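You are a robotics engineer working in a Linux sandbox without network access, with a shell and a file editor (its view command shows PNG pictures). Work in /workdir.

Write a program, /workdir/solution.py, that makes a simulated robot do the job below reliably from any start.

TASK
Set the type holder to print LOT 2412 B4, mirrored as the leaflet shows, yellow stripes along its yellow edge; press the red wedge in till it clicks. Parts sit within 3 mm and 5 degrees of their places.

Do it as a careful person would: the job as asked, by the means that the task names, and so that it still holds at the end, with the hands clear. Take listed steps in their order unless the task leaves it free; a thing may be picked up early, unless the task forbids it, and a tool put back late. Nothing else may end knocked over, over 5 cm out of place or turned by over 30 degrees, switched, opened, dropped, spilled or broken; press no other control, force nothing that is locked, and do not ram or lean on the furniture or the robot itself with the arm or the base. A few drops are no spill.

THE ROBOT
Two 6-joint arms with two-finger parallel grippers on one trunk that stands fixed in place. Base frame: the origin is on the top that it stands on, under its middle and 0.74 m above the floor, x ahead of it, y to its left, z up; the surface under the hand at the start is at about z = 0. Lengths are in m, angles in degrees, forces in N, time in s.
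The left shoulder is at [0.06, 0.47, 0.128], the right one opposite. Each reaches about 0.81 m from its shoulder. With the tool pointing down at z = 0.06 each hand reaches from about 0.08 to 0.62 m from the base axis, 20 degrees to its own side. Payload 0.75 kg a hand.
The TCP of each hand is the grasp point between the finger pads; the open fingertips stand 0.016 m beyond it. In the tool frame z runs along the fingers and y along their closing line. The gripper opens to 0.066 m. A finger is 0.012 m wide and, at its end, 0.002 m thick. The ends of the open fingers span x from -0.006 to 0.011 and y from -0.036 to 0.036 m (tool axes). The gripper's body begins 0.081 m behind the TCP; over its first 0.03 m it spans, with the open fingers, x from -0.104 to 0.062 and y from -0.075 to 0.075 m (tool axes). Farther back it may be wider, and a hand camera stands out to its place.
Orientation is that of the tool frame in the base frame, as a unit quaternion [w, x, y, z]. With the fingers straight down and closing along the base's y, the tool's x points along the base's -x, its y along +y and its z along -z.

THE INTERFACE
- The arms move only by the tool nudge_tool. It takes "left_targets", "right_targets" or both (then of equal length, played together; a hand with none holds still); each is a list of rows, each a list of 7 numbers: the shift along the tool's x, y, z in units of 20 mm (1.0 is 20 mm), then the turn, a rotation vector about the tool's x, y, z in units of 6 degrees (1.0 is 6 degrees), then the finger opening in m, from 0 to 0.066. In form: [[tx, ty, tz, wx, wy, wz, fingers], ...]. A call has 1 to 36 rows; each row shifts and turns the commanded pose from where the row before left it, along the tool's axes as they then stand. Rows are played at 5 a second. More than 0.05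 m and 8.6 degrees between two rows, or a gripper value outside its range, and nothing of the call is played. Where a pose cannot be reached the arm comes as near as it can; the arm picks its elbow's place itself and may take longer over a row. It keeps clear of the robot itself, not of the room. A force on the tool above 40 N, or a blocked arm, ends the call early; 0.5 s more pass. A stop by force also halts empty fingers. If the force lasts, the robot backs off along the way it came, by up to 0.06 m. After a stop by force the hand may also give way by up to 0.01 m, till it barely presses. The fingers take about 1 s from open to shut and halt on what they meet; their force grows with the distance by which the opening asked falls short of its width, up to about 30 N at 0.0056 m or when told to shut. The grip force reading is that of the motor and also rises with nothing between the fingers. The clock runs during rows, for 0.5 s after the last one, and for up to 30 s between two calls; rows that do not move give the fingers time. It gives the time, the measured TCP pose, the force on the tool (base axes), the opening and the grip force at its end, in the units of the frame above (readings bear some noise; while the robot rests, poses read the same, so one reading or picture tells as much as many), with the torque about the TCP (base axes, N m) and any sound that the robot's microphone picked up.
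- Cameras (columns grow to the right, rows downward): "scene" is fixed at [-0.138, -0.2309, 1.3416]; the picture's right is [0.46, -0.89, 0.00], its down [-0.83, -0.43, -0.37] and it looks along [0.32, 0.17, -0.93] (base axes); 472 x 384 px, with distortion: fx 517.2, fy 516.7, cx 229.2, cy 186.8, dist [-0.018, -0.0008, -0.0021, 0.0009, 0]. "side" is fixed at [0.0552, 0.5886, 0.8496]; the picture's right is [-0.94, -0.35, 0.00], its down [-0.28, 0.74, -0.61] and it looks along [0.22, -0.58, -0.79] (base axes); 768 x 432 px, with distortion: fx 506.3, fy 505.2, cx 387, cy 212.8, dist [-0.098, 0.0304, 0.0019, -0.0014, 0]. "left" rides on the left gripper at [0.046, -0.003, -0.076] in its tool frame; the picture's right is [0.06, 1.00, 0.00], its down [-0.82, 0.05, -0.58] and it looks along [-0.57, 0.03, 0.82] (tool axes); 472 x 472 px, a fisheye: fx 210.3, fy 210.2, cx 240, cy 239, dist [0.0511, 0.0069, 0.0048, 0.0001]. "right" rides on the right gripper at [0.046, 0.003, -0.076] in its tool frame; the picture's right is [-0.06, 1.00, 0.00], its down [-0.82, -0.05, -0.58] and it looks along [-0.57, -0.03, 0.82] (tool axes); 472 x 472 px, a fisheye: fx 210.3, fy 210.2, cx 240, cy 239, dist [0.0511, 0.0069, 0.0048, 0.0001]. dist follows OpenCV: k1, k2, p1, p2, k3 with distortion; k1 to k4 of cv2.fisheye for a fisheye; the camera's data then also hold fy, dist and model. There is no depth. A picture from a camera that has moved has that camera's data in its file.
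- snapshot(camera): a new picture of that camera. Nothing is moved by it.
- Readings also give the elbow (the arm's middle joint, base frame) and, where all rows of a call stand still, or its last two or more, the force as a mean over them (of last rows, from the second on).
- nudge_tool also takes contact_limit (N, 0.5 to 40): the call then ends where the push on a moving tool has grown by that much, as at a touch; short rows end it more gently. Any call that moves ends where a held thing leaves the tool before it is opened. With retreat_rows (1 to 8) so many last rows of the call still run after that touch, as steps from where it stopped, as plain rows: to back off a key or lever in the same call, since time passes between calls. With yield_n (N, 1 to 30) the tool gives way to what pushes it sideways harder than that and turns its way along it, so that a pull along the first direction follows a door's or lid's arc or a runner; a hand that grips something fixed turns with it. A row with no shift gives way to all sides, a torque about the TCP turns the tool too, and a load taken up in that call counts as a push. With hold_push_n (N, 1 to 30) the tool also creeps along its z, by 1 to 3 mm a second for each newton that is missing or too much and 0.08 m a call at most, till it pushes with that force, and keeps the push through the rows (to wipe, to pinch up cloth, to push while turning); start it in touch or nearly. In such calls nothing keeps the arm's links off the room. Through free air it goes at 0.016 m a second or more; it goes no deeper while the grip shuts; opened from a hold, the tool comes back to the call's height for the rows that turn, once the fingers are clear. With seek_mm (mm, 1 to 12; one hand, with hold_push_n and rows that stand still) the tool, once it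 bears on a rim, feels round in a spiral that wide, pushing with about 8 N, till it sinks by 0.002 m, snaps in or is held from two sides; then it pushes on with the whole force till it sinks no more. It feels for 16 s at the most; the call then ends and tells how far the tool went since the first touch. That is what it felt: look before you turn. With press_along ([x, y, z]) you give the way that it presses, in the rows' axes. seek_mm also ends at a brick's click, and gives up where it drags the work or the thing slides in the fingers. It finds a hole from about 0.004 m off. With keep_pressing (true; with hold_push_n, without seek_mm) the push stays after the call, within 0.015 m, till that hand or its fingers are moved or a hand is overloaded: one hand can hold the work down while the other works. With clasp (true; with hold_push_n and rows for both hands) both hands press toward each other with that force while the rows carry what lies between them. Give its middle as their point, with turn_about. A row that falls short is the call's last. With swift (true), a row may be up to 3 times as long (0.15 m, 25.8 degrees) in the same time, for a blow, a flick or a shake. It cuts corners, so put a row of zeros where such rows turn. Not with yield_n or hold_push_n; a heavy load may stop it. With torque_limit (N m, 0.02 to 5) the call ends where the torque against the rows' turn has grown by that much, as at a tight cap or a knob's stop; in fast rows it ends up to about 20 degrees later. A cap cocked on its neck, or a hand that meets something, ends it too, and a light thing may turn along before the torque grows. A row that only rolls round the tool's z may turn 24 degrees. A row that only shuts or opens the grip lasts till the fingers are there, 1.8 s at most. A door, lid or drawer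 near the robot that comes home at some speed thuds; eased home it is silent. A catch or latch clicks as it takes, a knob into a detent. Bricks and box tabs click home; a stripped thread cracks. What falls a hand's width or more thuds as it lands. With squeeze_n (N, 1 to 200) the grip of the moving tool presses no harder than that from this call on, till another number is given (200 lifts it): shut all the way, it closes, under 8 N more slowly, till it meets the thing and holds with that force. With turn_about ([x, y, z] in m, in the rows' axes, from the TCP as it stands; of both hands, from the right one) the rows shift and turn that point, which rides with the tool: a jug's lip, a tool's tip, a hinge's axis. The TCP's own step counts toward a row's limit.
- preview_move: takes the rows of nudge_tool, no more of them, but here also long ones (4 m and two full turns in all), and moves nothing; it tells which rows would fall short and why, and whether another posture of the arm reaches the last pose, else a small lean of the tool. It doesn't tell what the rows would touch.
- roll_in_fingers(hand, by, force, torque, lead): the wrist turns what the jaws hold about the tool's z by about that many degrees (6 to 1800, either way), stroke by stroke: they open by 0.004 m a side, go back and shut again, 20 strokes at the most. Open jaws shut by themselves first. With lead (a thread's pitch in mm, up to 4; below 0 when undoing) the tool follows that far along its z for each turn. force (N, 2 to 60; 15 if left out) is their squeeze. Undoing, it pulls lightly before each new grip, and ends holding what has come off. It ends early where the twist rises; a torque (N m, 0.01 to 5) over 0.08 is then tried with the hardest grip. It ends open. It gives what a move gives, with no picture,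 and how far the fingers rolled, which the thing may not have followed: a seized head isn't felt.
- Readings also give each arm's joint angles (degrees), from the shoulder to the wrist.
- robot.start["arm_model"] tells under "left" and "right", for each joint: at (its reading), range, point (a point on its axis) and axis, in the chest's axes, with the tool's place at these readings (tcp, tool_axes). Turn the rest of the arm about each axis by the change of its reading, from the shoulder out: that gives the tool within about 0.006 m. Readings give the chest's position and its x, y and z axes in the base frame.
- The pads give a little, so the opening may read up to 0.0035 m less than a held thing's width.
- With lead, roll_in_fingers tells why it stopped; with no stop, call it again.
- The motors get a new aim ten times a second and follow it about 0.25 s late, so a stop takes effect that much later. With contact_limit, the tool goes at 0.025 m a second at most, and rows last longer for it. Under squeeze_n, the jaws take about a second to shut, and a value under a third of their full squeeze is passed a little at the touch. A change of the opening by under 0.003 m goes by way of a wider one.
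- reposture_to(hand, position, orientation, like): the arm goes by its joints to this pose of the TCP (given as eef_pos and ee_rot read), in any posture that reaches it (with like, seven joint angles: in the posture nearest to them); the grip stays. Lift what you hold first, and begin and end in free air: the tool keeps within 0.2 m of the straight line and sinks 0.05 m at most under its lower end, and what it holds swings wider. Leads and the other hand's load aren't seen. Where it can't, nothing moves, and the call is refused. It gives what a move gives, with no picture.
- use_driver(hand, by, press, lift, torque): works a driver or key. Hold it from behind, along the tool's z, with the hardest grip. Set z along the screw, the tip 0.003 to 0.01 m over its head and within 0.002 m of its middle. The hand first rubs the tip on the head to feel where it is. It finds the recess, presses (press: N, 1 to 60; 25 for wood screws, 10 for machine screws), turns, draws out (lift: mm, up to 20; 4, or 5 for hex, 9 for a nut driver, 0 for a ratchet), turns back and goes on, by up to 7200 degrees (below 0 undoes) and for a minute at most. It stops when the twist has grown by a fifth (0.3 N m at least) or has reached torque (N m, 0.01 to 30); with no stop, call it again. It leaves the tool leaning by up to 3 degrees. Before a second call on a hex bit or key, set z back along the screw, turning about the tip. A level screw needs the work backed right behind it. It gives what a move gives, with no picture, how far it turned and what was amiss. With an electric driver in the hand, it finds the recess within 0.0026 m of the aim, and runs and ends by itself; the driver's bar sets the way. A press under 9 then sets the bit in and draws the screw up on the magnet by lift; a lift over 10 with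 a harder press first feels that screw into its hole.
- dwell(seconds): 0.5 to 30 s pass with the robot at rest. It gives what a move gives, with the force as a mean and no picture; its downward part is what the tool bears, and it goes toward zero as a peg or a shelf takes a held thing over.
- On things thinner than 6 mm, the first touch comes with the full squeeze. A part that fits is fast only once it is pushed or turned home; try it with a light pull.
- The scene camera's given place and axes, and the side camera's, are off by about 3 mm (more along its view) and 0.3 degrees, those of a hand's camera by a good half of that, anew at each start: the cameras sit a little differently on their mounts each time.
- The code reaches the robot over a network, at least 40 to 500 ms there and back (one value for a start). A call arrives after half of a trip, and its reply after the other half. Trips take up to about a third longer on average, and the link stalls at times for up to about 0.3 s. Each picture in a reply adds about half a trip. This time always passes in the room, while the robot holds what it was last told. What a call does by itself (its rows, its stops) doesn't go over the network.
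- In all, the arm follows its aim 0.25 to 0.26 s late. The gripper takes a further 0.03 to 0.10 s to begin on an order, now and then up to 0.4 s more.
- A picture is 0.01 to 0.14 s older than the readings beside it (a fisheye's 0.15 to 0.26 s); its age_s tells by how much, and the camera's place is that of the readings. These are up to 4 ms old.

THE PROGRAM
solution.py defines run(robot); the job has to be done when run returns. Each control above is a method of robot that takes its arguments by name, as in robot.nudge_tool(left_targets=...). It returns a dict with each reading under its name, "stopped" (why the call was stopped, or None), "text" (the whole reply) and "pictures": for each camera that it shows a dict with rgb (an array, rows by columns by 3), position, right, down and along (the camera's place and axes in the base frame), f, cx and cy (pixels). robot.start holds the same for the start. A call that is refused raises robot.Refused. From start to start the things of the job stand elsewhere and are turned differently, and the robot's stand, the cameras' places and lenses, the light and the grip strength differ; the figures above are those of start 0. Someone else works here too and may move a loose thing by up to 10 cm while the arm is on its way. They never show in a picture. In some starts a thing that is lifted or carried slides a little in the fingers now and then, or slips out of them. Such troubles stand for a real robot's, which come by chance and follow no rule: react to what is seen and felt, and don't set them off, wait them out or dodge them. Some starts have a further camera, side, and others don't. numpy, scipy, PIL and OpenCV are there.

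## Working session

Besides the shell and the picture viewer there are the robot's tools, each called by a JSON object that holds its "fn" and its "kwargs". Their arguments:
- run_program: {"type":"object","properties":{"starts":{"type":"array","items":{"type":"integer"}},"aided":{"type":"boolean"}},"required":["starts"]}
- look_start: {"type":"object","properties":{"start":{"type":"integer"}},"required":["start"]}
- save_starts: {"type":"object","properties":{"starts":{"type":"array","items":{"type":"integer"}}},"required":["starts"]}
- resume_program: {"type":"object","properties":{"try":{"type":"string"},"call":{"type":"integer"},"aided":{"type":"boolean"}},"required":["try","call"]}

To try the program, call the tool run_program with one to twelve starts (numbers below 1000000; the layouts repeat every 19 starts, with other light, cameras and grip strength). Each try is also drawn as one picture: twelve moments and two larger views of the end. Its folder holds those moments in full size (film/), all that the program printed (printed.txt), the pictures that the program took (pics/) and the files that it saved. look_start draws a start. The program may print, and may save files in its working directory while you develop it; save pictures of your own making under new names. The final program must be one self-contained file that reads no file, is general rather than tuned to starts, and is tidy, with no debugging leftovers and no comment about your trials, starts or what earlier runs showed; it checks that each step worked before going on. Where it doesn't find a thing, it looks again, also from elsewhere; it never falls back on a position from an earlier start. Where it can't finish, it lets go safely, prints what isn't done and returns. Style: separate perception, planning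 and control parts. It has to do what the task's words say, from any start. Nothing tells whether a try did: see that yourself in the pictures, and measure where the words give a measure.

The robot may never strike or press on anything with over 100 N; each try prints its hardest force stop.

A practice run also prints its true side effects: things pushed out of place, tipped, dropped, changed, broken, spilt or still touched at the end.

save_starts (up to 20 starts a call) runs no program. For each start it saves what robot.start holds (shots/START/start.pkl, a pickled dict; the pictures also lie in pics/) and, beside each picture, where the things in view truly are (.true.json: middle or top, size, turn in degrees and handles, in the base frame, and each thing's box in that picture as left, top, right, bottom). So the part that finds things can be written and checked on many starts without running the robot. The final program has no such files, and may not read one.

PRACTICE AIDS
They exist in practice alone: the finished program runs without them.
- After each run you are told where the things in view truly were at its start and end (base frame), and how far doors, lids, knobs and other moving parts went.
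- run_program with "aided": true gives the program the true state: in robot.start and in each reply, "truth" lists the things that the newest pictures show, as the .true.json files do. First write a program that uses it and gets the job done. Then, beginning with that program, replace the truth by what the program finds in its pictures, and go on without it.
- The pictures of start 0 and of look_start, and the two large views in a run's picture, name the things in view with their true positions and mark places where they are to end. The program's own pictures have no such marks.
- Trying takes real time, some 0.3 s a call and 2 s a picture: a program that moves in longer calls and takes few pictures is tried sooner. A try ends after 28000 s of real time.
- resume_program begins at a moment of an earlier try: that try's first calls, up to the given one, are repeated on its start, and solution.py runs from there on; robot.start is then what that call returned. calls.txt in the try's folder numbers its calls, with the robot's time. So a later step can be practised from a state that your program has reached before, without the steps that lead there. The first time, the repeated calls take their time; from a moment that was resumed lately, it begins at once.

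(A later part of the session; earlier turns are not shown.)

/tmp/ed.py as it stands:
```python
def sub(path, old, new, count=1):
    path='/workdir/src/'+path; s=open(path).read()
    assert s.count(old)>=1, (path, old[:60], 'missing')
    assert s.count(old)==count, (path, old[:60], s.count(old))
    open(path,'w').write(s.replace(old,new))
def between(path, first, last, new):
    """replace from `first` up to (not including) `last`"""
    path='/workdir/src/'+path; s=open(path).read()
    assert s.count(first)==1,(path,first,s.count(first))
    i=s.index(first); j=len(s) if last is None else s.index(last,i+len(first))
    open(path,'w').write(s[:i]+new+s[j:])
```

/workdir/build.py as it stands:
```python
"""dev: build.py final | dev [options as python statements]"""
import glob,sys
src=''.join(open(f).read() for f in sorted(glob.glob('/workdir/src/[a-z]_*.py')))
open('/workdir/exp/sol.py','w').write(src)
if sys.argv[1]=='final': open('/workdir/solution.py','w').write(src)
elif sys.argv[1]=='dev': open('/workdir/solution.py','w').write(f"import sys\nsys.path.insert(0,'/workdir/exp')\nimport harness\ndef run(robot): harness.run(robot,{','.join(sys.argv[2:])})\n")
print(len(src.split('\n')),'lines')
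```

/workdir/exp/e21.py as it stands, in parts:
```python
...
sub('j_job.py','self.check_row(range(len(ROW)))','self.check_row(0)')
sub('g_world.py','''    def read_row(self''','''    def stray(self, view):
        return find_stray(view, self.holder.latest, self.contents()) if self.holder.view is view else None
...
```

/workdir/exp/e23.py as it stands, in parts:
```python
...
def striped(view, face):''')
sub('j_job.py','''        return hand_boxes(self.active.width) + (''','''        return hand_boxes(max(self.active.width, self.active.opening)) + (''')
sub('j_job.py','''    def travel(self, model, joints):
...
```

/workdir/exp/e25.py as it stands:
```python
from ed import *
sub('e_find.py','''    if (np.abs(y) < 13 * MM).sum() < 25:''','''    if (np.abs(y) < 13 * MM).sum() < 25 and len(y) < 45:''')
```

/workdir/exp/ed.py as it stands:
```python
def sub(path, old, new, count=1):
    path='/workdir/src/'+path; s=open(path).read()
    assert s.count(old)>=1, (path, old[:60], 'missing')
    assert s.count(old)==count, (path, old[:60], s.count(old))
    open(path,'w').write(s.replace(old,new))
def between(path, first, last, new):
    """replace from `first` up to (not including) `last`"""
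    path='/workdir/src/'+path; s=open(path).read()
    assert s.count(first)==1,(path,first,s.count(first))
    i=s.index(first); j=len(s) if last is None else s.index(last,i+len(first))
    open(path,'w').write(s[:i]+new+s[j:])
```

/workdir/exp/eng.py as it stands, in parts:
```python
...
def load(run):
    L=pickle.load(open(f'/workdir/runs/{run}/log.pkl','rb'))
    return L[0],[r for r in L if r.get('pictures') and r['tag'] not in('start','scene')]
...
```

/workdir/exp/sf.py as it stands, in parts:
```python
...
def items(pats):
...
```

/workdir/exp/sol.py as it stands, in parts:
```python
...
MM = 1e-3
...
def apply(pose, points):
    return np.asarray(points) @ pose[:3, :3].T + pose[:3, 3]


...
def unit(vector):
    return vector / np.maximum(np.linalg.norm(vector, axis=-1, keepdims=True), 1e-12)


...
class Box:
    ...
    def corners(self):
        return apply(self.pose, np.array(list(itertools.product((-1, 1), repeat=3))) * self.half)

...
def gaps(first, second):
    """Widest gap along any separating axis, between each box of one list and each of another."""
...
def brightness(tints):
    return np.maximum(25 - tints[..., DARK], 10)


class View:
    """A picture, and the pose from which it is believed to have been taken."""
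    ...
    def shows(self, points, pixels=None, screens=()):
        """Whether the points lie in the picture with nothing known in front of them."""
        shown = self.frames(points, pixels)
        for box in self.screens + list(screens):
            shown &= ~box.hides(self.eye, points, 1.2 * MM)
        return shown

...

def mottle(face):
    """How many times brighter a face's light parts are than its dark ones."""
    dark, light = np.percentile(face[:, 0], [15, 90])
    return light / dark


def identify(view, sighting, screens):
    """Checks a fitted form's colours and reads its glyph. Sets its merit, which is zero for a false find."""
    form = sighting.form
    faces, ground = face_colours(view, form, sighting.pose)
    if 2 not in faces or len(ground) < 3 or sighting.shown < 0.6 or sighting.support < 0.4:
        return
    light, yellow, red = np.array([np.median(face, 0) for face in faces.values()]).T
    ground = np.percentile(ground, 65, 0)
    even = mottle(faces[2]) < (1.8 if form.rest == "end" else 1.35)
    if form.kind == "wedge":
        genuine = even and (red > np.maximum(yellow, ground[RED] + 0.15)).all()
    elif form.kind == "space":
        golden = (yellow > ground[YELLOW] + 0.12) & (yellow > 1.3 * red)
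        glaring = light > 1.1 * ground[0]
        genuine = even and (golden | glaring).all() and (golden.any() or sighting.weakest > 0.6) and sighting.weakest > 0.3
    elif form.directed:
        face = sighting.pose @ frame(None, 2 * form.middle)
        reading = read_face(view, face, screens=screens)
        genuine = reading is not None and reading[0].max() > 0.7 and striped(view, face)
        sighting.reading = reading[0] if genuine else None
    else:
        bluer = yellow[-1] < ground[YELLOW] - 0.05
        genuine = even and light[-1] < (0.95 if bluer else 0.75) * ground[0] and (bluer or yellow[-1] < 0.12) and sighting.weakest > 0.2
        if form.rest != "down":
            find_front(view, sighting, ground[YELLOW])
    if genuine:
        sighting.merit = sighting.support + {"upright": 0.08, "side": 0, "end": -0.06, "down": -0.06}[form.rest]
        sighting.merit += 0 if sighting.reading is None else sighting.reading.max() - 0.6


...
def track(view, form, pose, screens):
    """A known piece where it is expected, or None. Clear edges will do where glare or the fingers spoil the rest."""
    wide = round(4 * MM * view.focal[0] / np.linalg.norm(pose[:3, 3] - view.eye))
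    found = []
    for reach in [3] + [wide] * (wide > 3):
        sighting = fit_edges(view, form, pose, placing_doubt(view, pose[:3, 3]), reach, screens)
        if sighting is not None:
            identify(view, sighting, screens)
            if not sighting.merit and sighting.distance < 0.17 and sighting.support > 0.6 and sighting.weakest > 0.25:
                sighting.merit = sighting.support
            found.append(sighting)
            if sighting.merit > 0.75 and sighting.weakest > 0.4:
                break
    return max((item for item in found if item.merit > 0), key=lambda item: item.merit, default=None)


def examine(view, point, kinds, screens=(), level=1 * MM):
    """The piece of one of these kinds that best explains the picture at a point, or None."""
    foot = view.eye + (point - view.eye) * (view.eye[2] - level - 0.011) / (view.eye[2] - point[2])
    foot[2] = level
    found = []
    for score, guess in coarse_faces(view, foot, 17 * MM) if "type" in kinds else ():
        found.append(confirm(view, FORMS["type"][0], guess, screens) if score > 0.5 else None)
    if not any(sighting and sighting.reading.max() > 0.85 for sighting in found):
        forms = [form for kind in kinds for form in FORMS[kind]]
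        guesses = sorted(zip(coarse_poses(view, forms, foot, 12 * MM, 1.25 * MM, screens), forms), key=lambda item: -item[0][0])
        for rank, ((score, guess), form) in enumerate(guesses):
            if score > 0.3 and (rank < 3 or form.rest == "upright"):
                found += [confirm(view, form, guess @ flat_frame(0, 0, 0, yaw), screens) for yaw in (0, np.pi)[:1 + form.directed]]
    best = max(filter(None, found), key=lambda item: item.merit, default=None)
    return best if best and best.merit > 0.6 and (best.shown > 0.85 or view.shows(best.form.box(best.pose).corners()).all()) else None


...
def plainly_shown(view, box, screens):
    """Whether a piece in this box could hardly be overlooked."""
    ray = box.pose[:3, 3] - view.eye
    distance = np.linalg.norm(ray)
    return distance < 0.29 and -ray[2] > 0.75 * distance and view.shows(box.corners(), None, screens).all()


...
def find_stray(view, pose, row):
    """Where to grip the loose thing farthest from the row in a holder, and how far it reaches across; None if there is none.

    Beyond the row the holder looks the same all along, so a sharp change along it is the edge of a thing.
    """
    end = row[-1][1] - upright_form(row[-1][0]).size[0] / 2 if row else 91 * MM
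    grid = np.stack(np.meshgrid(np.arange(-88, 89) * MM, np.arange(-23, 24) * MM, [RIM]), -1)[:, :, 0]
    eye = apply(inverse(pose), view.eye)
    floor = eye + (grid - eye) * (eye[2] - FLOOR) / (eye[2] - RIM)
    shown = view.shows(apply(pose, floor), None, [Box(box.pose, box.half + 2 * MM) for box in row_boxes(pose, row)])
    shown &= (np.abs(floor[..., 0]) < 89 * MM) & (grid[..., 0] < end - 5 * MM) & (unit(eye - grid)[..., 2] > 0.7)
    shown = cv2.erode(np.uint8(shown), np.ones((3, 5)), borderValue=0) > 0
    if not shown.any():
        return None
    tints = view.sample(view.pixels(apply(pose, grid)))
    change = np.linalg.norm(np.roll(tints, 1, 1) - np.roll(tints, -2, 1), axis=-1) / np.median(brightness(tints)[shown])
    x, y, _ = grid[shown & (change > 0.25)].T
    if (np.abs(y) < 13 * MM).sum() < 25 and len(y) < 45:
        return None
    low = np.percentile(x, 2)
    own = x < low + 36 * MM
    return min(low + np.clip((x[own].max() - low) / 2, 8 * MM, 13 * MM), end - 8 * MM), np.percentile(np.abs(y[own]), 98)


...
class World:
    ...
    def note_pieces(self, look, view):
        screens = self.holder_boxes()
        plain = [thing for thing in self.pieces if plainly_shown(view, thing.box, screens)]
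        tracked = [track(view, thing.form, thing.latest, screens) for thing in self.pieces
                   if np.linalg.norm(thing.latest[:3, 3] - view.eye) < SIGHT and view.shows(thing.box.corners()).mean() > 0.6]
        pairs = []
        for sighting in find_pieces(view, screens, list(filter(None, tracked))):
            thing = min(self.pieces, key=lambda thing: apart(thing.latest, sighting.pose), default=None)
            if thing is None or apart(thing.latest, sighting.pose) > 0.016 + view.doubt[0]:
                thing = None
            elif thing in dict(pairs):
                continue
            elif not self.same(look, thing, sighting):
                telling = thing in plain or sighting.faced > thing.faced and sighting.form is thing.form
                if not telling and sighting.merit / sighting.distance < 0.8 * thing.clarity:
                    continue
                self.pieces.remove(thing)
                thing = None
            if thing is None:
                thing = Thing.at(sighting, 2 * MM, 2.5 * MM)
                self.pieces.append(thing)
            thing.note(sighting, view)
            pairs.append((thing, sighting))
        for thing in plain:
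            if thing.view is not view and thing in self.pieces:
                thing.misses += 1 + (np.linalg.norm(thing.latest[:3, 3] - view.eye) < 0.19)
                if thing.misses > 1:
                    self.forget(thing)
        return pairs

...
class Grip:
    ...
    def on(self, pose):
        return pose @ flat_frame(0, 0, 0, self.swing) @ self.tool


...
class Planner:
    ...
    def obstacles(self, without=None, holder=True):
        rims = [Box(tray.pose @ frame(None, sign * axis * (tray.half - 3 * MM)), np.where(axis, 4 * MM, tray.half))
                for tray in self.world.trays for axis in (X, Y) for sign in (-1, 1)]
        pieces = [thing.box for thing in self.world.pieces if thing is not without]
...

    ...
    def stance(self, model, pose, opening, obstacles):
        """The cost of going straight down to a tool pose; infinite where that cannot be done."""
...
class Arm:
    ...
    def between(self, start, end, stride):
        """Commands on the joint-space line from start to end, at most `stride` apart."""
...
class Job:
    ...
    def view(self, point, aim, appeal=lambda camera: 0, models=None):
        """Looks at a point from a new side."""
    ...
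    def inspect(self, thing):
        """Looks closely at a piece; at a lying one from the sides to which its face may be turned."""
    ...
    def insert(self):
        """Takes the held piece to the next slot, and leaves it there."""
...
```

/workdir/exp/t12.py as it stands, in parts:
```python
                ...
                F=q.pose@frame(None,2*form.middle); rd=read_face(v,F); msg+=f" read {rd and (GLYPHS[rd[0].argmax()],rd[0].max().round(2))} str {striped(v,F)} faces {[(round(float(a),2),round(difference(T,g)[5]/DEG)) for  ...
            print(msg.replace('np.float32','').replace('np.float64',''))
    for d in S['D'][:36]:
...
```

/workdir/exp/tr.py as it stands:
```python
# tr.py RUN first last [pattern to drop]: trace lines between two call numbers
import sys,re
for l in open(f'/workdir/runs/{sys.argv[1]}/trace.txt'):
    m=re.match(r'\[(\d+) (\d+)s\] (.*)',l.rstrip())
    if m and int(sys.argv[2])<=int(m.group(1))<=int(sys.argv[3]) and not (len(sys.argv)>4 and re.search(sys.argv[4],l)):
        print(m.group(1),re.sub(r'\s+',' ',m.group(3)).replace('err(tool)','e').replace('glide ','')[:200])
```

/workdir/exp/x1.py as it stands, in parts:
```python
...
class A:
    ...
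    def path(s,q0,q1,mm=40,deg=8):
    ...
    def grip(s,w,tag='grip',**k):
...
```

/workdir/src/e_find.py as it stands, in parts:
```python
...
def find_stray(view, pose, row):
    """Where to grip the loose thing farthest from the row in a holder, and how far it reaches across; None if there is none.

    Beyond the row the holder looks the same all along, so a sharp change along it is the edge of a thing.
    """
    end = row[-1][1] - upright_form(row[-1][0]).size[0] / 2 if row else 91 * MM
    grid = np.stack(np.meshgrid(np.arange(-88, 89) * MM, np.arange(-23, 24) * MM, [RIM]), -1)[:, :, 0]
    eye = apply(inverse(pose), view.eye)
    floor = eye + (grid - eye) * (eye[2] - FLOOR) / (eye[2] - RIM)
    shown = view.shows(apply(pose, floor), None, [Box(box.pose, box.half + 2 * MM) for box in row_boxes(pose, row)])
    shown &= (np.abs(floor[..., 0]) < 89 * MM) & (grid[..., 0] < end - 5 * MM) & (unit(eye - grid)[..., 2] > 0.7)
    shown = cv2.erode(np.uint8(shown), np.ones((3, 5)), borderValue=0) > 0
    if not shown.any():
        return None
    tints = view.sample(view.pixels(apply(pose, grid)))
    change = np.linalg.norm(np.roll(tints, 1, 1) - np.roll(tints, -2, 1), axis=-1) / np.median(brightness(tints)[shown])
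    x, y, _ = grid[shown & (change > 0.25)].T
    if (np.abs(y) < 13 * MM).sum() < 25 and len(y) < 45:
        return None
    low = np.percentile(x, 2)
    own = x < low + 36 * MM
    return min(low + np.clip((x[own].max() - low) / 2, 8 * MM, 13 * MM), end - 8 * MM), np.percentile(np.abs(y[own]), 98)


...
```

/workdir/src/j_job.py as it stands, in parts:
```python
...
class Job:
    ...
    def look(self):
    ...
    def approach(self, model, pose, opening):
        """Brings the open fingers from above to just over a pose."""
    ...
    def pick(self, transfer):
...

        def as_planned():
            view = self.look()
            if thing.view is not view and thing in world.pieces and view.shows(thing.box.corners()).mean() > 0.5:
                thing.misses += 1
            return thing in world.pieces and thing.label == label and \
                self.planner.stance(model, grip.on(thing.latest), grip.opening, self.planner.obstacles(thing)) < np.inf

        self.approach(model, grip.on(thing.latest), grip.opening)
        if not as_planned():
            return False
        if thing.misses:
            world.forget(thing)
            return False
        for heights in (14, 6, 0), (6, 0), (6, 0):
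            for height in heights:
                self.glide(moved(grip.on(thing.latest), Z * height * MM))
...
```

```bash
cd /workdir; cat > exp/e26.py <<'E'
from ed import *
between('e_find.py','def mottle(face):','def identify(','''def plain(face, share):
    """Whether this share (percent) of a face is about equally bright."""
    dark, light = np.percentile(face[:, 0], [15, share])
    return light < 1.35 * dark


''')
sub('e_find.py','''    even = mottle(faces[2]) < (1.8 if form.rest == "end" else 1.35)''','''    even = plain(faces[2], 65 if form.rest == "end" else 90)''')
sub('e_find.py','''            if not sighting.merit and sighting.distance < 0.17 and sighting.support > 0.6 and sighting.weakest > 0.25:
                sighting.merit = sighting.support''','''            clear = sighting.support > 0.6 and sighting.weakest > 0.25 if form.rest == "upright" else sighting.support > 0.55
            if not sighting.merit and sighting.distance < 0.17 and clear:
                sighting.merit = sighting.support''')
sub('e_find.py','''    return best if best and best.merit > 0.6 and (best.shown > 0.85 or view.shows(best.form.box(best.pose).corners()).all()) else None''',
'''    if best is None or best.merit < 0.6:
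        return None
    box = best.form.box(best.pose)
    return best if best.shown > 0.85 or screens and view.shows(box.corners()).all() and gaps([box], screens).min() > -3 * MM else None''')
sub('g_world.py','''        plain = [thing for thing in self.pieces if plainly_shown(view, thing.box, screens)]''','''        exposed = [thing for thing in self.pieces if plainly_shown(view, thing.box, screens)]''')
sub('g_world.py','''telling = thing in plain or''','''telling = thing in exposed or''')
sub('g_world.py','''        for thing in plain:''','''        for thing in exposed:''')
E
cd exp; python3 e26.py; cd ..; python3 build.py none; cat > exp/t30.py <<'E'
import sys,pickle; sys.path.insert(0,'/workdir/exp')
import sol as S
from sol import *
import inspect
base=inspect.getsource(S.find_stray)
old=base[base.index("    change = "):base.index("    x, y, _ =")]
V={'old':base,
 'a':base.replace(old,"    near, far = (np.roll(tints, k, 1) - np.roll(tints, -k - 1, 1) for k in (1, 4))\n    change = np.linalg.norm(near - far / 3, axis=-1) / np.median(brightness(tints)[shown]) * .25/.13\n").replace("np.ones((3, 5))","np.ones((3, 11))"),
 'b':base.replace(old,"    near, far = (np.roll(tints, k, 1) - np.roll(tints, -k, 1) for k in (1, 3))\n    change = np.linalg.norm(near - far / 3, axis=-1) / np.median(brightness(tints)[shown]) * .25/.1\n").replace("np.ones((3, 5))","np.ones((3, 7))"),
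 'c':base.replace(old,"    near, far = (np.roll(tints, k, 1) - np.roll(tints, -k, 1) for k in (1, 3))\n    change = np.linalg.norm(near - far / 3, axis=-1) / np.median(brightness(tints)[shown]) * .25/.07\n").replace("np.ones((3, 5))","np.ones((3, 7))"),
 'd':base.replace("end - 5 * MM","end - 8 * MM").replace("< 89 * MM","< 85 * MM"),
}
F={}
for k,src in V.items():
    exec(src.replace("    if (np.abs(y) < 13 * MM).sum() < 25","    return int((np.abs(y) < 13 * MM).sum()),len(y)\n    if 0"),S.__dict__); F[k]=S.find_stray
R={k:([],[],[]) for k in F}
for f in '021','020':
  for d in pickle.load(open(f'/workdir/exp/stray_{f}.pkl','rb')):
    v=View(d['picture'],d['pose']); v.fingers=d['fingers']
    r={k:F[k](v,d['holder'],d['row']) or (0,0) for k in F}
    sees=[a for a in d['extra'] if v.shows(apply(d['holder'],a[1][None]*MM)).all() and unit(v.eye-apply(d['holder'],a[1]*MM))[2]>.72]
    if sees or not d['extra'] and max(max(x) for x in r.values())>18: print(d['name'],'TRUE' if sees else 'false',[(a[0],a[1].astype(int).tolist(),a[2]) for a in sees],list(r.values()))
    if not d['extra']:
        for k in F: R[k][0].append(r[k][0])
        if d['row'] and len(d['inside'])==len(d['row']):
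            p=apply(d['holder'],np.array([[d['row'][-1][1]-.012,0,.02]]))
            if v.shows(p).all() and unit(v.eye-p[0])[2]>.8:
                for k in F: R[k][1+(d['row'][-1][0]=='space')].append((F[k](v,d['holder'],d['row'][:-1]) or (0,0))[0])
for k in F: print(k,len(R[k][0]),'false',np.sort(R[k][0])[-8:],'last type',np.percentile(R[k][1],[0,5,20,50]),'last space',np.percentile(R[k][2],[0,5,20,50]))
E
python3 exp/t30.py | cut -c1-170
```

```text
2301 lines
021_start81:69 false [] [(72, 74), (0, 0), (0, 1), (0, 10), (12, 12)]
021_start81:70 false [] [(30, 30), (0, 0), (0, 0), (0, 0), (0, 0)]
021_start81:89 false [] [(62, 62), (0, 0), (0, 1), (0, 5), (6, 6)]
021_start82:23 false [] [(13, 22), (7, 13), (14, 27), (23, 57), (13, 22)]
021_start83:61 false [] [(53, 71), (16, 16), (37, 38), (47, 52), (51, 58)]
021_start89:52 false [] [(103, 106), (2, 2), (0, 0), (12, 12), (54, 55)]
021_start89:53 false [] [(49, 50), (0, 0), (0, 0), (0, 0), (0, 0)]
021_start89:122 false [] [(48, 48), (0, 0), (0, 0), (0, 1), (0, 0)]
021_start90:42 false [] [(17, 17), (9, 9), (21, 21), (39, 41), (17, 17)]
021_start91:159 false [] [(0, 0), (0, 0), (0, 4), (0, 19), (0, 0)]
021_start91:169 false [] [(3, 6), (1, 3), (19, 29), (25, 38), (3, 6)]
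020_start42:31 TRUE [('O', [63, -1, 31], 68)] [(103, 103), (59, 62), (82, 84), (105, 112), (103, 103)]
020_start42:32 TRUE [('O', [63, -1, 31], 68)] [(86, 86), (73, 76), (39, 40), (81, 84), (81, 81)]
020_start42:33 TRUE [('O', [63, -1, 31], 68)] [(165, 170), (198, 207), (155, 160), (203, 215), (144, 147)]
020_start42:34 TRUE [('O', [63, -1, 31], 68)] [(175, 192), (247, 273), (186, 208), (237, 270), (172, 188)]
020_start53:29 TRUE [('O', [66, -1, 25], 0)] [(139, 147), (144, 152), (134, 141), (198, 224), (121, 129)]
020_start53:30 TRUE [('O', [66, -1, 25], 0)] [(168, 186), (215, 237), (191, 205), (234, 262), (131, 143)]
020_start53:31 TRUE [('O', [66, -1, 25], 0)] [(162, 171), (205, 222), (190, 203), (226, 248), (162, 171)]
020_start53:45 TRUE [('T', [40, 4, 29], 24)] [(263, 309), (364, 420), (346, 394), (421, 496), (232, 262)]
020_start53:46 TRUE [('T', [40, 4, 29], 24)] [(133, 170), (166, 212), (124, 155), (187, 248), (132, 169)]
020_start53:47 TRUE [('T', [40, 4, 29], 24)] [(102, 141), (137, 174), (110, 149), (166, 222), (102, 141)]
020_start53:48 TRUE [('T', [40, 4, 29], 24)] [(244, 279), (360, 411), (275, 303), (345, 395), (238, 271)]
020_start53:62 TRUE [('space', [-24, 2, 23], 90)] [(228, 281), (353, 427), (216, 261), (319, 399), (228, 281)]
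020_start53:63 TRUE [('space', [-24, 2, 23], 90)] [(245, 282), (304, 359), (202, 229), (305, 367), (246, 283)]
020_start53:64 TRUE [('space', [-24, 2, 23], 90)] [(245, 319), (403, 495), (273, 340), (347, 431), (244, 318)]
020_start59:34 TRUE [('O', [24, -5, 28], 153)] [(167, 213), (213, 303), (185, 261), (220, 342), (167, 213)]
020_start59:35 TRUE [('O', [24, -5, 28], 153)] [(127, 157), (182, 223), (154, 187), (231, 292), (127, 157)]
020_start59:36 TRUE [('O', [24, -5, 28], 153)] [(116, 154), (227, 296), (172, 224), (218, 296), (115, 153)]
020_start59:37 TRUE [('O', [24, -5, 28], 153)] [(133, 170), (245, 321), (193, 252), (238, 337), (123, 158)]
020_start59:46 false [] [(15, 46), (9, 33), (18, 55), (19, 63), (15, 46)]
020_start59:58 false [] [(4, 5), (0, 2), (0, 4), (0, 34), (0, 0)]
020_start59:71 TRUE [('T', [47, -5, 29], 151)] [(49, 116), (25, 120), (49, 144), (58, 169), (49, 114)]
020_start59:72 TRUE [('T', [47, -5, 29], 151)] [(59, 79), (81, 112), (77, 100), (107, 143), (59, 79)]
020_start59:73 TRUE [('T', [47, -5, 29], 151)] [(75, 101), (174, 225), (122, 160), (134, 189), (75, 101)]
020_start59:74 TRUE [('T', [47, -5, 29], 151)] [(81, 110), (177, 235), (128, 173), (150, 209), (81, 110)]
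020_start59:85 false [] [(15, 47), (8, 30), (16, 50), (19, 59), (15, 47)]
020_start59:97 false [] [(0, 34), (0, 29), (1, 34), (3, 44), (0, 34)]
020_start59:117 TRUE [('space', [19, 22, 31], 0)] [(36, 92), (45, 115), (56, 131), (65, 154), (36, 92)]
020_start59:118 TRUE [('space', [19, 22, 31], 0)] [(7, 82), (11, 130), (8, 92), (13, 151), (7, 82)]
020_start60:31 TRUE [('O', [51, 2, 29], 21)] [(274, 328), (300, 399), (326, 413), (365, 479), (274, 328)]
020_start60:32 TRUE [('O', [51, 2, 29], 21)] [(285, 327), (243, 303), (221, 260), (284, 345), (253, 288)]
020_start60:33 TRUE [('O', [51, 2, 29], 21)] [(296, 335), (365, 449), (340, 406), (406, 494), (283, 322)]
020_start60:34 TRUE [('O', [51, 2, 29], 21)] [(329, 378), (464, 547), (383, 449), (458, 552), (323, 372)]
020_start60:48 TRUE [('T', [19, 3, 28], 90)] [(206, 227), (287, 320), (182, 201), (298, 322), (206, 227)]
020_start60:49 TRUE [('T', [19, 3, 28], 90)] [(160, 170), (265, 291), (247, 271), (304, 347), (160, 170)]
020_start60:50 TRUE [('T', [19, 3, 28], 90)] [(195, 215), (375, 405), (291, 315), (328, 360), (195, 215)]
020_start60:74 TRUE [('space', [9, -3, 27], 20)] [(233, 286), (337, 407), (304, 349), (373, 453), (233, 286)]
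020_start60:75 TRUE [('space', [9, -3, 27], 20)] [(265, 315), (417, 487), (310, 355), (384, 460), (264, 314)]
020_start60:76 TRUE [('space', [9, -3, 27], 20)] [(245, 295), (371, 456), (288, 345), (357, 432), (217, 267)]
020_start61:49 TRUE [('T', [1, -6, 29], 24)] [(245, 320), (298, 408), (245, 323), (316, 436), (246, 322)]
020_start61:50 TRUE [('T', [1, -6, 29], 24)] [(268, 352), (304, 425), (186, 243), (270, 363), (268, 352)]
020_start61:51 TRUE [('T', [1, -6, 29], 24)] [(226, 288), (363, 485), (253, 338), (338, 464), (226, 288)]
020_start61:52 TRUE [('T', [1, -6, 29], 24)] [(260, 339), (371, 500), (266, 345), (346, 471), (261, 341)]
020_start61:72 TRUE [('space', [12, 2, 23], 90)] [(189, 213), (242, 269), (178, 198), (233, 265), (189, 213)]
020_start61:73 TRUE [('space', [12, 2, 23], 90)] [(264, 315), (292, 346), (162, 191), (234, 280), (262, 313)]
020_start61:74 TRUE [('space', [12, 2, 23], 90)] [(132, 149), (231, 257), (173, 196), (291, 328), (131, 148)]
020_start61:75 TRUE [('space', [12, 2, 23], 90)] [(254, 286), (408, 453), (270, 293), (340, 385), (254, 286)]
020_start61:83 false [] [(12, 16), (0, 0), (0, 4), (18, 28), (12, 16)]
020_start63:23 false [] [(52, 68), (30, 38), (43, 51), (62, 85), (52, 68)]
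020_start63:32 TRUE [('O', [34, 0, 29], 17)] [(264, 334), (292, 369), (246, 293), (333, 407), (267, 340)]
020_start63:33 TRUE [('O', [34, 0, 29], 17)] [(302, 353), (406, 447), (305, 323), (395, 435), (302, 352)]
020_start63:34 TRUE [('O', [34, 0, 29], 17)] [(332, 391), (425, 509), (358, 406), (452, 539), (332, 391)]
020_start63:35 TRUE [('O', [34, 0, 29], 17)] [(327, 390), (451, 535), (363, 417), (483, 568), (327, 389)]
020_start63:49 TRUE [('T', [0, -1, 25], 180)] [(99, 99), (193, 193), (131, 131), (197, 197), (99, 99)]
020_start63:50 TRUE [('T', [0, -1, 25], 180)] [(104, 104), (173, 173), (140, 140), (172, 182), (104, 104)]
020_start63:51 TRUE [('T', [0, -1, 25], 180)] [(100, 100), (141, 141), (140, 140), (181, 182), (100, 100)]
020_start63:90 TRUE [('space', [-3, -5, 27], 22)] [(142, 182), (147, 198), (118, 159), (188, 247), (145, 185)]
020_start63:91 TRUE [('space', [-3, -5, 27], 22)] [(197, 250), (263, 336), (153, 194), (264, 338), (197, 250)]
020_start63:92 TRUE [('space', [-3, -5, 27], 22)] [(219, 279), (291, 387), (202, 266), (297, 392), (219, 279)]
020_start63:93 TRUE [('space', [-3, -5, 27], 22)] [(208, 268), (310, 394), (241, 289), (359, 443), (208, 268)]
020_start65:45 false [] [(22, 43), (8, 19), (6, 13), (23, 39), (22, 43)]
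020_start65:65 false [] [(18, 23), (12, 14), (26, 40), (33, 49), (5, 10)]
020_start65:71 TRUE [('T', [3, -2, 27], 153)] [(50, 50), (95, 101), (45, 46), (91, 96), (50, 50)]
020_start65:72 TRUE [('T', [3, -2, 27], 153)] [(133, 147), (169, 186), (93, 107), (153, 175), (133, 147)]
020_start65:73 TRUE [('T', [3, -2, 27], 153)] [(128, 155), (183, 216), (101, 127), (159, 203), (128, 155)]
020_start65:125 false [] [(14, 19), (11, 13), (25, 39), (29, 45), (14, 19)]
020_start66:28 false [] [(0, 0), (0, 2), (0, 4), (0, 27), (0, 0)]
020_start66:32 TRUE [('O', [16, 15, 33], 0)] [(259, 401), (362, 572), (301, 466), (355, 539), (259, 399)]
020_start66:33 TRUE [('O', [16, 15, 33], 0)] [(85, 214), (133, 332), (97, 271), (135, 329), (82, 211)]
020_start66:34 TRUE [('O', [16, 15, 33], 0)] [(106, 287), (213, 507), (173, 438), (213, 552), (104, 285)]
020_start66:36 false [] [(15, 34), (10, 24), (8, 19), (13, 36), (15, 34)]
020_start66:37 false [] [(17, 36), (10, 25), (13, 26), (16, 47), (17, 36)]
020_start66:50 TRUE [('T', [46, -4, 29], 22)] [(177, 230), (199, 243), (208, 263), (233, 307), (177, 229)]
020_start66:51 TRUE [('T', [46, -4, 29], 22)] [(93, 127), (96, 151), (94, 139), (143, 208), (64, 93)]
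020_start66:52 TRUE [('T', [46, -4, 29], 22)] [(206, 245), (262, 318), (253, 294), (292, 350), (194, 224)]
020_start66:53 TRUE [('T', [46, -4, 29], 22)] [(200, 254), (300, 385), (247, 320), (301, 404), (200, 254)]
020_start66:55 false [] [(23, 49), (12, 32), (19, 38), (31, 61), (23, 49)]
020_start66:56 false [] [(22, 48), (16, 34), (18, 43), (27, 60), (22, 48)]
020_start66:76 TRUE [('space', [2, 17, 31], 0)] [(118, 211), (187, 318), (160, 286), (198, 353), (119, 212)]
020_start66:77 TRUE [('space', [2, 17, 31], 0)] [(74, 171), (109, 270), (68, 169), (118, 265), (73, 169)]
020_start66:78 TRUE [('space', [2, 17, 31], 0)] [(77, 167), (138, 299), (100, 210), (128, 278), (77, 167)]
020_start66:79 TRUE [('space', [2, 17, 31], 0)] [(99, 209), (191, 414), (146, 335), (162, 420), (99, 209)]
019_start63:23 false [] [(74, 102), (48, 58), (61, 84), (91, 127), (74, 102)]
019_start63:29 TRUE [('L', [82, -1, 25], 0)] [(158, 167), (245, 260), (177, 188), (211, 224), (115, 124)]
019_start63:35 TRUE [('O', [66, -1, 25], 0)] [(126, 137), (186, 205), (166, 179), (208, 227), (126, 137)]
019_start63:41 TRUE [('T', [50, -1, 25], 0)] [(172, 183), (175, 198), (178, 195), (218, 256), (125, 136)]
019_start63:47 TRUE [('space', [25, 0, 19], 90)] [(200, 224), (301, 331), (243, 265), (277, 317), (150, 167)]
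019_start63:48 TRUE [('space', [25, 0, 19], 90)] [(224, 246), (315, 339), (277, 298), (299, 332), (149, 161)]
019_start63:49 TRUE [('space', [25, 0, 19], 90)] [(111, 121), (174, 184), (83, 88), (150, 160), (111, 121)]
old 311 false [ 48  49  52  53  62  72  74 103] last type [ 34.   69.  104.  148.5] last space [ 20.   76.8 100.  100. ]
a 311 false [10 11 12 12 16 16 30 48] last type [  0.   82.  129.  181.5] last space [ 42.   98.4 111.4 129. ]
b 311 false [19 19 21 25 26 37 43 61] last type [  0.    52.75 112.   163.5 ] last space [ 50.  78. 102. 119.]
c 311 false [27 29 31 33 39 47 62 91] last type [  6.  105.  153.  207.5] last space [ 89.  119.  125.8 149. ]
d 311 false [17 22 22 23 51 52 54 74] last type [ 34.    64.25  89.   133.  ] last space [ 20.   71.8 100.  100. ]
```

```bash
cd /workdir; cat > exp/e27.py <<'E'
from ed import *
sub('e_find.py','np.ones((3, 5)), borderValue=0','np.ones((3, 11)), borderValue=0')
between('e_find.py','    change = np.linalg.norm(np.roll(tints, 1, 1)','    low = np.percentile(x, 2)','''    near, far = (np.roll(tints, k, 1) - np.roll(tints, -k - 1, 1) for k in (1, 4))
    x, y, _ = grid[shown & (np.linalg.norm(near - far / 3, axis=-1) > 0.13 * np.median(brightness(tints)[shown]))].T
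    if len(x) < 60:
        return None
''')
sub('e_find.py','''so a sharp change along it is the edge of a thing.''','''so a change along it that is too sharp for a shadow is a thing's edge.''')
between('j_job.py','        def as_planned():','        self.approach(model, grip.on(thing.latest)','''        def as_planned():
            view = self.look()
            if thing.view is not view and thing in world.pieces and view.shows(thing.box.corners()).mean() > 0.5:
                thing.misses += 1
            if thing not in world.pieces:
                self.planner.failures.append((model, arm.joints))
                return False
            return thing.label == label and self.planner.stance(model, grip.on(thing.latest), grip.opening, self.planner.obstacles(thing)) < np.inf

''')
E
cd exp; python3 e27.py; cd ..; python3 build.py none; cd exp; python3 t29.py | awk '{print $1,$2,$8,$(NF-1),$NF}' | tr '\n' ';' | sed 's/np.float64//g' | cut -c1-2500; echo; cd ..; python3 exp/tr.py 021_start90 50 204 "glide (rise|approach|put_down|touch)|permits" | cut -c1-190 | grep -v "^[0-9]*  \(insert\|lower\|enter\)" | sed -n 12,70p
```

```text
2303 lines
36 d0.19 0.82 ('end', (0.72));40 d0.25 0.73 ('end', (0.74));74 d0.26 0.68 ('end', (0.69));77 d0.25 0.00 ex None;79 d0.28 0.80 ('end', (0.81));85 d0.28 0.76 ('end', (0.76));86 d0.19 0.66 ('end', (0.66));87 d0.19 0.72 ('end', (0.72));88 d0.23 0.78 ('end', (0.79));90 d0.13 0.84 ('end', (0.84));91 d0.24 0.74 ('end', (0.74));92 d0.19 0.00 ex None;93 d0.24 0.71 ('end', (0.71));94 d0.19 0.82 ('end', (0.81));95 d0.24 0.75 ('end', (0.76));96 d0.13 0.00 ex None;97 d0.24 0.76 ('end', (0.75));98 d0.13 0.00 ex None;99 d0.24 0.69 ('end', (0.71));100 d0.24 0.78 ex None;101 d0.13 0.00 ex None;102 d0.24 0.74 ('end', (0.75));103 d0.24 0.77 ('end', (0.77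));104 d0.28 0.70 ('end', (0.71));105 d0.13 0.83 ('end', (0.83));106 d0.24 0.69 ('end', (0.69));107 d0.13 0.00 ex None;108 d0.23 0.71 ('end', (0.71));109 d0.26 0.72 ('end', (0.72));110 d0.13 0.00 ex None;111 d0.24 0.75 ('end', (0.76));112 d0.24 0.00 ex None;113 d0.26 0.78 ('end', (0.78));114 d0.13 0.00 ex None;115 d0.24 0.77 ('end', (0.77));116 d0.13 0.00 ex None;117 d0.24 0.80 ('end', (0.8));118 d0.13 0.00 ex None;119 d0.11 0.00 ex None;120 d0.24 0.75 ('end', (0.75));121 d0.13 0.00 ex None;122 d0.23 0.74 ('end', (0.74));123 d0.13 0.00 ex None;124 d0.24 0.78 ('end', (0.78));125 d0.13 0.00 ex None;126 d0.24 0.70 ('end', (0.7));127 d0.25 0.50 ('end', (0.69));128 d0.28 0.79 ('end', (0.8));129 d0.14 0.66 ex None;130 d0.11 0.00 ex None;20 d0.25 0.82 ('side', (0.81));23 d0.19 0.71 ('side', (0.72));24 d0.13 0.65 ('side', (0.64));25 d0.11 0.00 ex None;26 d0.24 0.64 ('side', (0.64));27 d0.19 0.67 ('side', (0.67));28 d0.13 0.68 ('side', (0.66));29 d0.10 0.00 ex None;30 d0.24 0.60 ('side', (0.61));31 d0.19 0.72 ('side', (0.73));32 d0.18 0.71 ('side', (0.71));33 d0.13 0.00 ex None;34 d0.11 0.65 ('side', (0.64));

74  fingers 37 -> 36.5
75 == advance 1 [0.0] real 455s cpu 56s
76 look#29 check_ r [296 -72 82] d=0.5/0.17 2,wedge H[298.0 6.2 -0.0 -90.8]
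76  row + [-1.0]
79 look#30 view l [369 154 77] d=0.6/0.19 8,7,None:side H[297.9 6.4 -0.0 -90.7]
146 pick None:side [417.5 155.9 1.4 -8.2] left lean 0 swing 0 open 42 cost 5.6 -> [220.0 -60.0 0.0 -150.0] tilt 0
149 look#31 as_pla l [414 158 45] d=0.7/0.22 8,None:side
150  pick z=32.6 e [0.3 0.3 -0.0 0.1 -0.0 -0.3] F [-0.2 -0.9 1.7] w 41.9
151  pick z=24.6 e [-0.5 -0.1 -0.4 -0.0 -0.0 0.1] F [0.3 -0.7 1.1] w 41.9
152  pick z=18.6 e [-0.4 -0.1 0.7 0.1 -0.0 0.2] F [1.8 -0.4 1.2] w 41.9
153 look#32 as_pla l [415 157 18] d=0.7/0.22 None:side
154  fingers 0 -> 26.8
154 forget None:side [419.3 156.0 -0.5 -9.0]
157 look#33 put_do l [226 -57 84] d=0.6/0.18 1,2,3,space H[297.9 6.4 -0.0 -90.5] load seat[4.6 0.8 18.1] p-0 inH[65.5 -75.1 65.8 -59.6]
164  fingers 37 -> 36.7
166 look#34 put_do l [223 -61 85] d=0.6/0.17 1,2,3,space,None:side H[298.0 6.6 -0.0 -90.7]
166 == advance 1 [-1.0] real 602s cpu 70s
168 look#35 view l [258 -20 82] d=0.5/0.18 2,space,2,4,None:side H[297.9 6.3 -0.0 -90.7]
168 pick None:side [221.9 -59.7 1.7 -149.8] right lean 34 swing 0 open 42 cost 5.4 -> [223.6 -66.3 9.5 -60.0] tilt 68
172 look#36 as_pla r [218 -62 47] d=0.6/0.20 2,space H[298.0 6.1 -0.0 -90.3]
172 forget None:side [222.0 -59.8 1.7 -149.7]
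172 == advance 1 [-1.0] real 639s cpu 74s
175 look#37 search r [241 -98 160] d=0.5/0.19 2,3,wedge,space,space,5,4,None:side H[297.9 6.6 -0.0 -90.7]
177 look#38 view r [169 -14 78] d=0.6/0.17 8,1,space,space,None:side H[298.0 6.4 -0.0 -90.7]
185 pick None:side [221.1 -3.7 1.2 -151.3] right lean 34 swing 0 open 42 cost 5.7 -> [223.6 -66.3 9.5 -60.0] tilt 68
188 look#39 as_pla r [219 -6 49] d=0.5/0.17 space,space,None:side H[297.6 6.5 -0.0 -90.5]
190  pick z=35.2 e [0.2 1.2 0.1 -0.2 -0.1 0.0] F [0.1 0.0 0.9] w 41.8
191  pick z=27.2 e [-0.3 -0.5 0.2 0.1 0.1 0.1] F [-1.0 0.2 1.1] w 41.8
192  pick z=21.2 e [0.2 -1.5 1.0 0.4 0.2 0.3] F [-0.6 1.1 1.3] w 41.8
193 look#40 as_pla r [220 -7 20] d=0.5/0.17 space,None:side H[296.8 5.7 -0.0 -90.0]
195  fingers 0 -> 26.8
195 forget None:side [222.8 -4.2 -0.8 -153.3]
198 look#41 put_do r [213 -49 86] d=0.5/0.16 2,3,wedge,space,5,2,4 H[297.5 6.7 -0.0 -90.4] load seat[7.7 0.4 19.6] p-34 inH[71.6 -75.9 73.7 31.2]
202  fingers 37 -> 36.7
204 look#42 put_do r [214 -53 82] d=0.5/0.16 2,3,wedge,space,5,2,4,O H[297.5 6.7 -0.0 -90.4]
204 == advance 1 [-1.0] real 739s cpu 85s
204 pick O [217.1 -54.0 0.8 -60.4] right lean 0 swing 0 open 42 cost 0.0 -> slot
```

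```bash
cd /workdir; head -12 runs/021_start93/trace.txt | cut -c1-200; python3 exp/tr.py 021_start94 286 330 "permits" | cut -c1-330; python3 exp/rel.py 021 2>&1 | tail -15 | cut -c1-220
```

```text
[3 11s] look#1 search l [322 397 159] d=5.1/1.25 7
[5 16s] look#2 search l [142 277 157] d=1.9/0.34 7,B,8,T H[175.4 0.2 -0.0 -88.7]
[7 21s] look#3 view l [177 -35 132] d=0.7/0.36 4,3,space H[192.7 2.9 0.0 -86.8]
[9 27s] look#4 view l [253 -48 120] d=0.6/0.26 2,L,3 H[194.3 2.8 0.0 -86.5]
[11 33s] look#5 view l [198 -42 98] d=0.6/0.30 L,wedge,space H[195.6 2.5 0.0 -86.3]
[11 33s] PRINT Trying again: no free way there
[13 42s] look#6 search l [484 406 161] d=3.2/0.58 
[15 46s] look#7 search l [240 529 164] d=2.1/0.64 O
[17 51s] look#8 search l [80 145 153] d=0.9/0.25 B,8,T,space H[195.1 2.5 0.0 -86.4]
[19 58s] forget 7 [246.5 249.8 2.7 -89.3]
[19 58s] look#9 search l [316 238 159] d=1.0/0.22 4,space,7 H[195.4 2.6 0.0 -86.5]
[21 63s] look#10 search l [364 -8 167] d=0.7/0.19 4,1,L H[195.3 2.8 0.0 -86.4]
286 look#72 check_ l [275 72 80] d=0.4/0.14 7 H[271.9 24.9 -0.0 -94.7]
286  row ??+++++++ [0.0 0.0 0.0 0.0 0.0 -0.4 -0.9 -1.2 -3.3]
293 pick B [80.5 355.1 1.8 68.9] left lean 20 swing 15 open 40 cost 4.2 -> [180.0 80.0 0.0 90.0] tilt 0
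295  approach z=51.9 e [0.2 1.4 2.2 0.4 0.5 0.2] F [0.0 -0.9 1.9] w 39.8
296 look#73 as_pla l [81 346 50] d=0.6/0.16 B
298  pick z=41.8 e [-0.4 0.2 -0.6 -0.4 0.1 0.1] F [0.3 -0.1 1.4] w 39.8
299 TEXT None ["left hand out of reach, approached as far as the arm can: row 3 (row 3: the arm would meet the robot's body; short by 0.003 m and 0.0 degrees)"]
299 PRINT Trying again: the left arm did not get there (out of reach)
300  rise z=85.0 e [2.9 -2.1 2.7 0.3 1.0 0.2] F [0.6 0.1 -2.6] w 39.8
300 == advance 9 [0.0 0.0 0.0 0.0 0.0 -0.4 -0.9 -1.2 -3.3] real 1049s cpu 115s
308 pick B [80.8 354.4 1.7 68.0] left lean 34 swing 15 open 40 cost 5.3 -> [180.0 80.0 0.0 180.0] tilt 0
310  approach z=50.4 e [-0.7 0.2 -0.3 -0.0 0.2 -0.2] F [0.4 0.1 1.9] w 39.8
311 look#74 as_pla l [79 341 51] d=0.6/0.16 B
313  pick z=40.3 e [0.3 0.0 0.4 -0.1 0.0 -0.0] F [0.6 -2.3 0.7] w 39.8
314  pick z=32.3 e [-0.7 0.5 -1.1 -0.2 -0.3 0.1] F [-1.1 -1.0 1.5] w 39.8
315  pick z=26.3 e [0.4 0.3 0.4 -0.1 0.1 -0.1] F [-0.6 0.2 2.8] w 39.8
316 look#75 as_pla l [80 342 26] d=0.6/0.16 B
318  fingers 0 -> 29.2
318 forget B [80.7 354.3 1.3 68.2]
319  rise z=85.0 e [1.6 -0.4 0.2 0.1 -0.4 0.3] F [0.9 0.1 -2.9] w 29.2
321 look#76 put_do l [188 82 80] d=0.4/0.14 wedge H[271.9 24.9 -0.0 -94.6] load seat[-4.9 0.7 28.5] p34 inH[-50.2 -100.1 53.8 -85.8] err[-0.9 0.8 -0.2] tilt 1/1
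322  put_down z=41.3 e [-2.3 -2.3 -1.3 -0.2 -0.3 0.1] F [1.0 -0.8 1.3] w 29.2
323  put_down z=31.3 e [-0.2 0.4 -0.6 0.3 0.1 -0.2] F [1.1 0.7 1.5] w 29.2
324  touch_down z=25.5 e [-0.3 0.6 -0.7 0.4 -0.1 -0.1] F [0.8 -0.5 3.1] w 29.2
325  touch_down z=24.0 e [0.8 0.8 -1.7 0.2 0.1 0.1] F [-1.5 3.8 3.5] w 29.2
326  touch_down z=22.5 e [1.5 0.5 -3.0 0.2 0.1 0.1] F [-1.9 3.9 5.8] w 29.2
327  fingers 39 -> 39.1
328  rise z=85.0 e [-0.9 1.4 4.0 -0.3 0.3 0.1] F [-1.2 0.2 -3.1] w 39.1
329 look#77 put_do l [191 81 81] d=0.4/0.14 wedge,B H[271.7 24.9 -0.0 -94.8]
329 == advance 9 [0.0 0.0 0.0 0.0 0.0 -0.4 -0.9 -1.2 -3.3] real 1100s cpu 122s
329 pick B [180.5 79.6 1.3 166.9] left lean 0 swing 0 open 42 cost 0.0 -> slot
0 396 [-2.0 -0.4 1.7 10.4 17.7]
1 115 [-1.9 -1.0 0.6 2.5 12.3]
2 86 [-2.7 -1.0 0.7 1.6 13.3]
3 62 [-1.7 -0.4 1.0 1.7 3.7]
4 52 [-0.8 -0.1 1.2 2.3 11.0]
5 26 [-0.6 -0.0 1.1 3.4 10.6]
6 25 [-0.8 0.3 4.1 8.7 10.8]
7 13 [-0.7 -0.4 0.2 1.3 2.6]
8 23 [-0.9 -0.1 1.0 1.7 2.1]
release heights [(0, 119), (1, 10), (2, 2), (4, 1), (6, 1)]
spaces [(0, 1, 5), (0, 3, -1), (1, 1, 11), (0, 2, 5), (0, 1, 6), (0, 2, 8), (0, 8, 2), (0, 3, 7), (1, 4, 4), (1, 15, 2), (0, 1, 9), (0, 1, 8), (1, 1, 12), (1, 6, 3), (1, 2, 12), (4, 16, 9), (2, 2, 11), (2, 2, 13), (0, 0,
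lateral [0.5 1.9 6.1 18.0]
```

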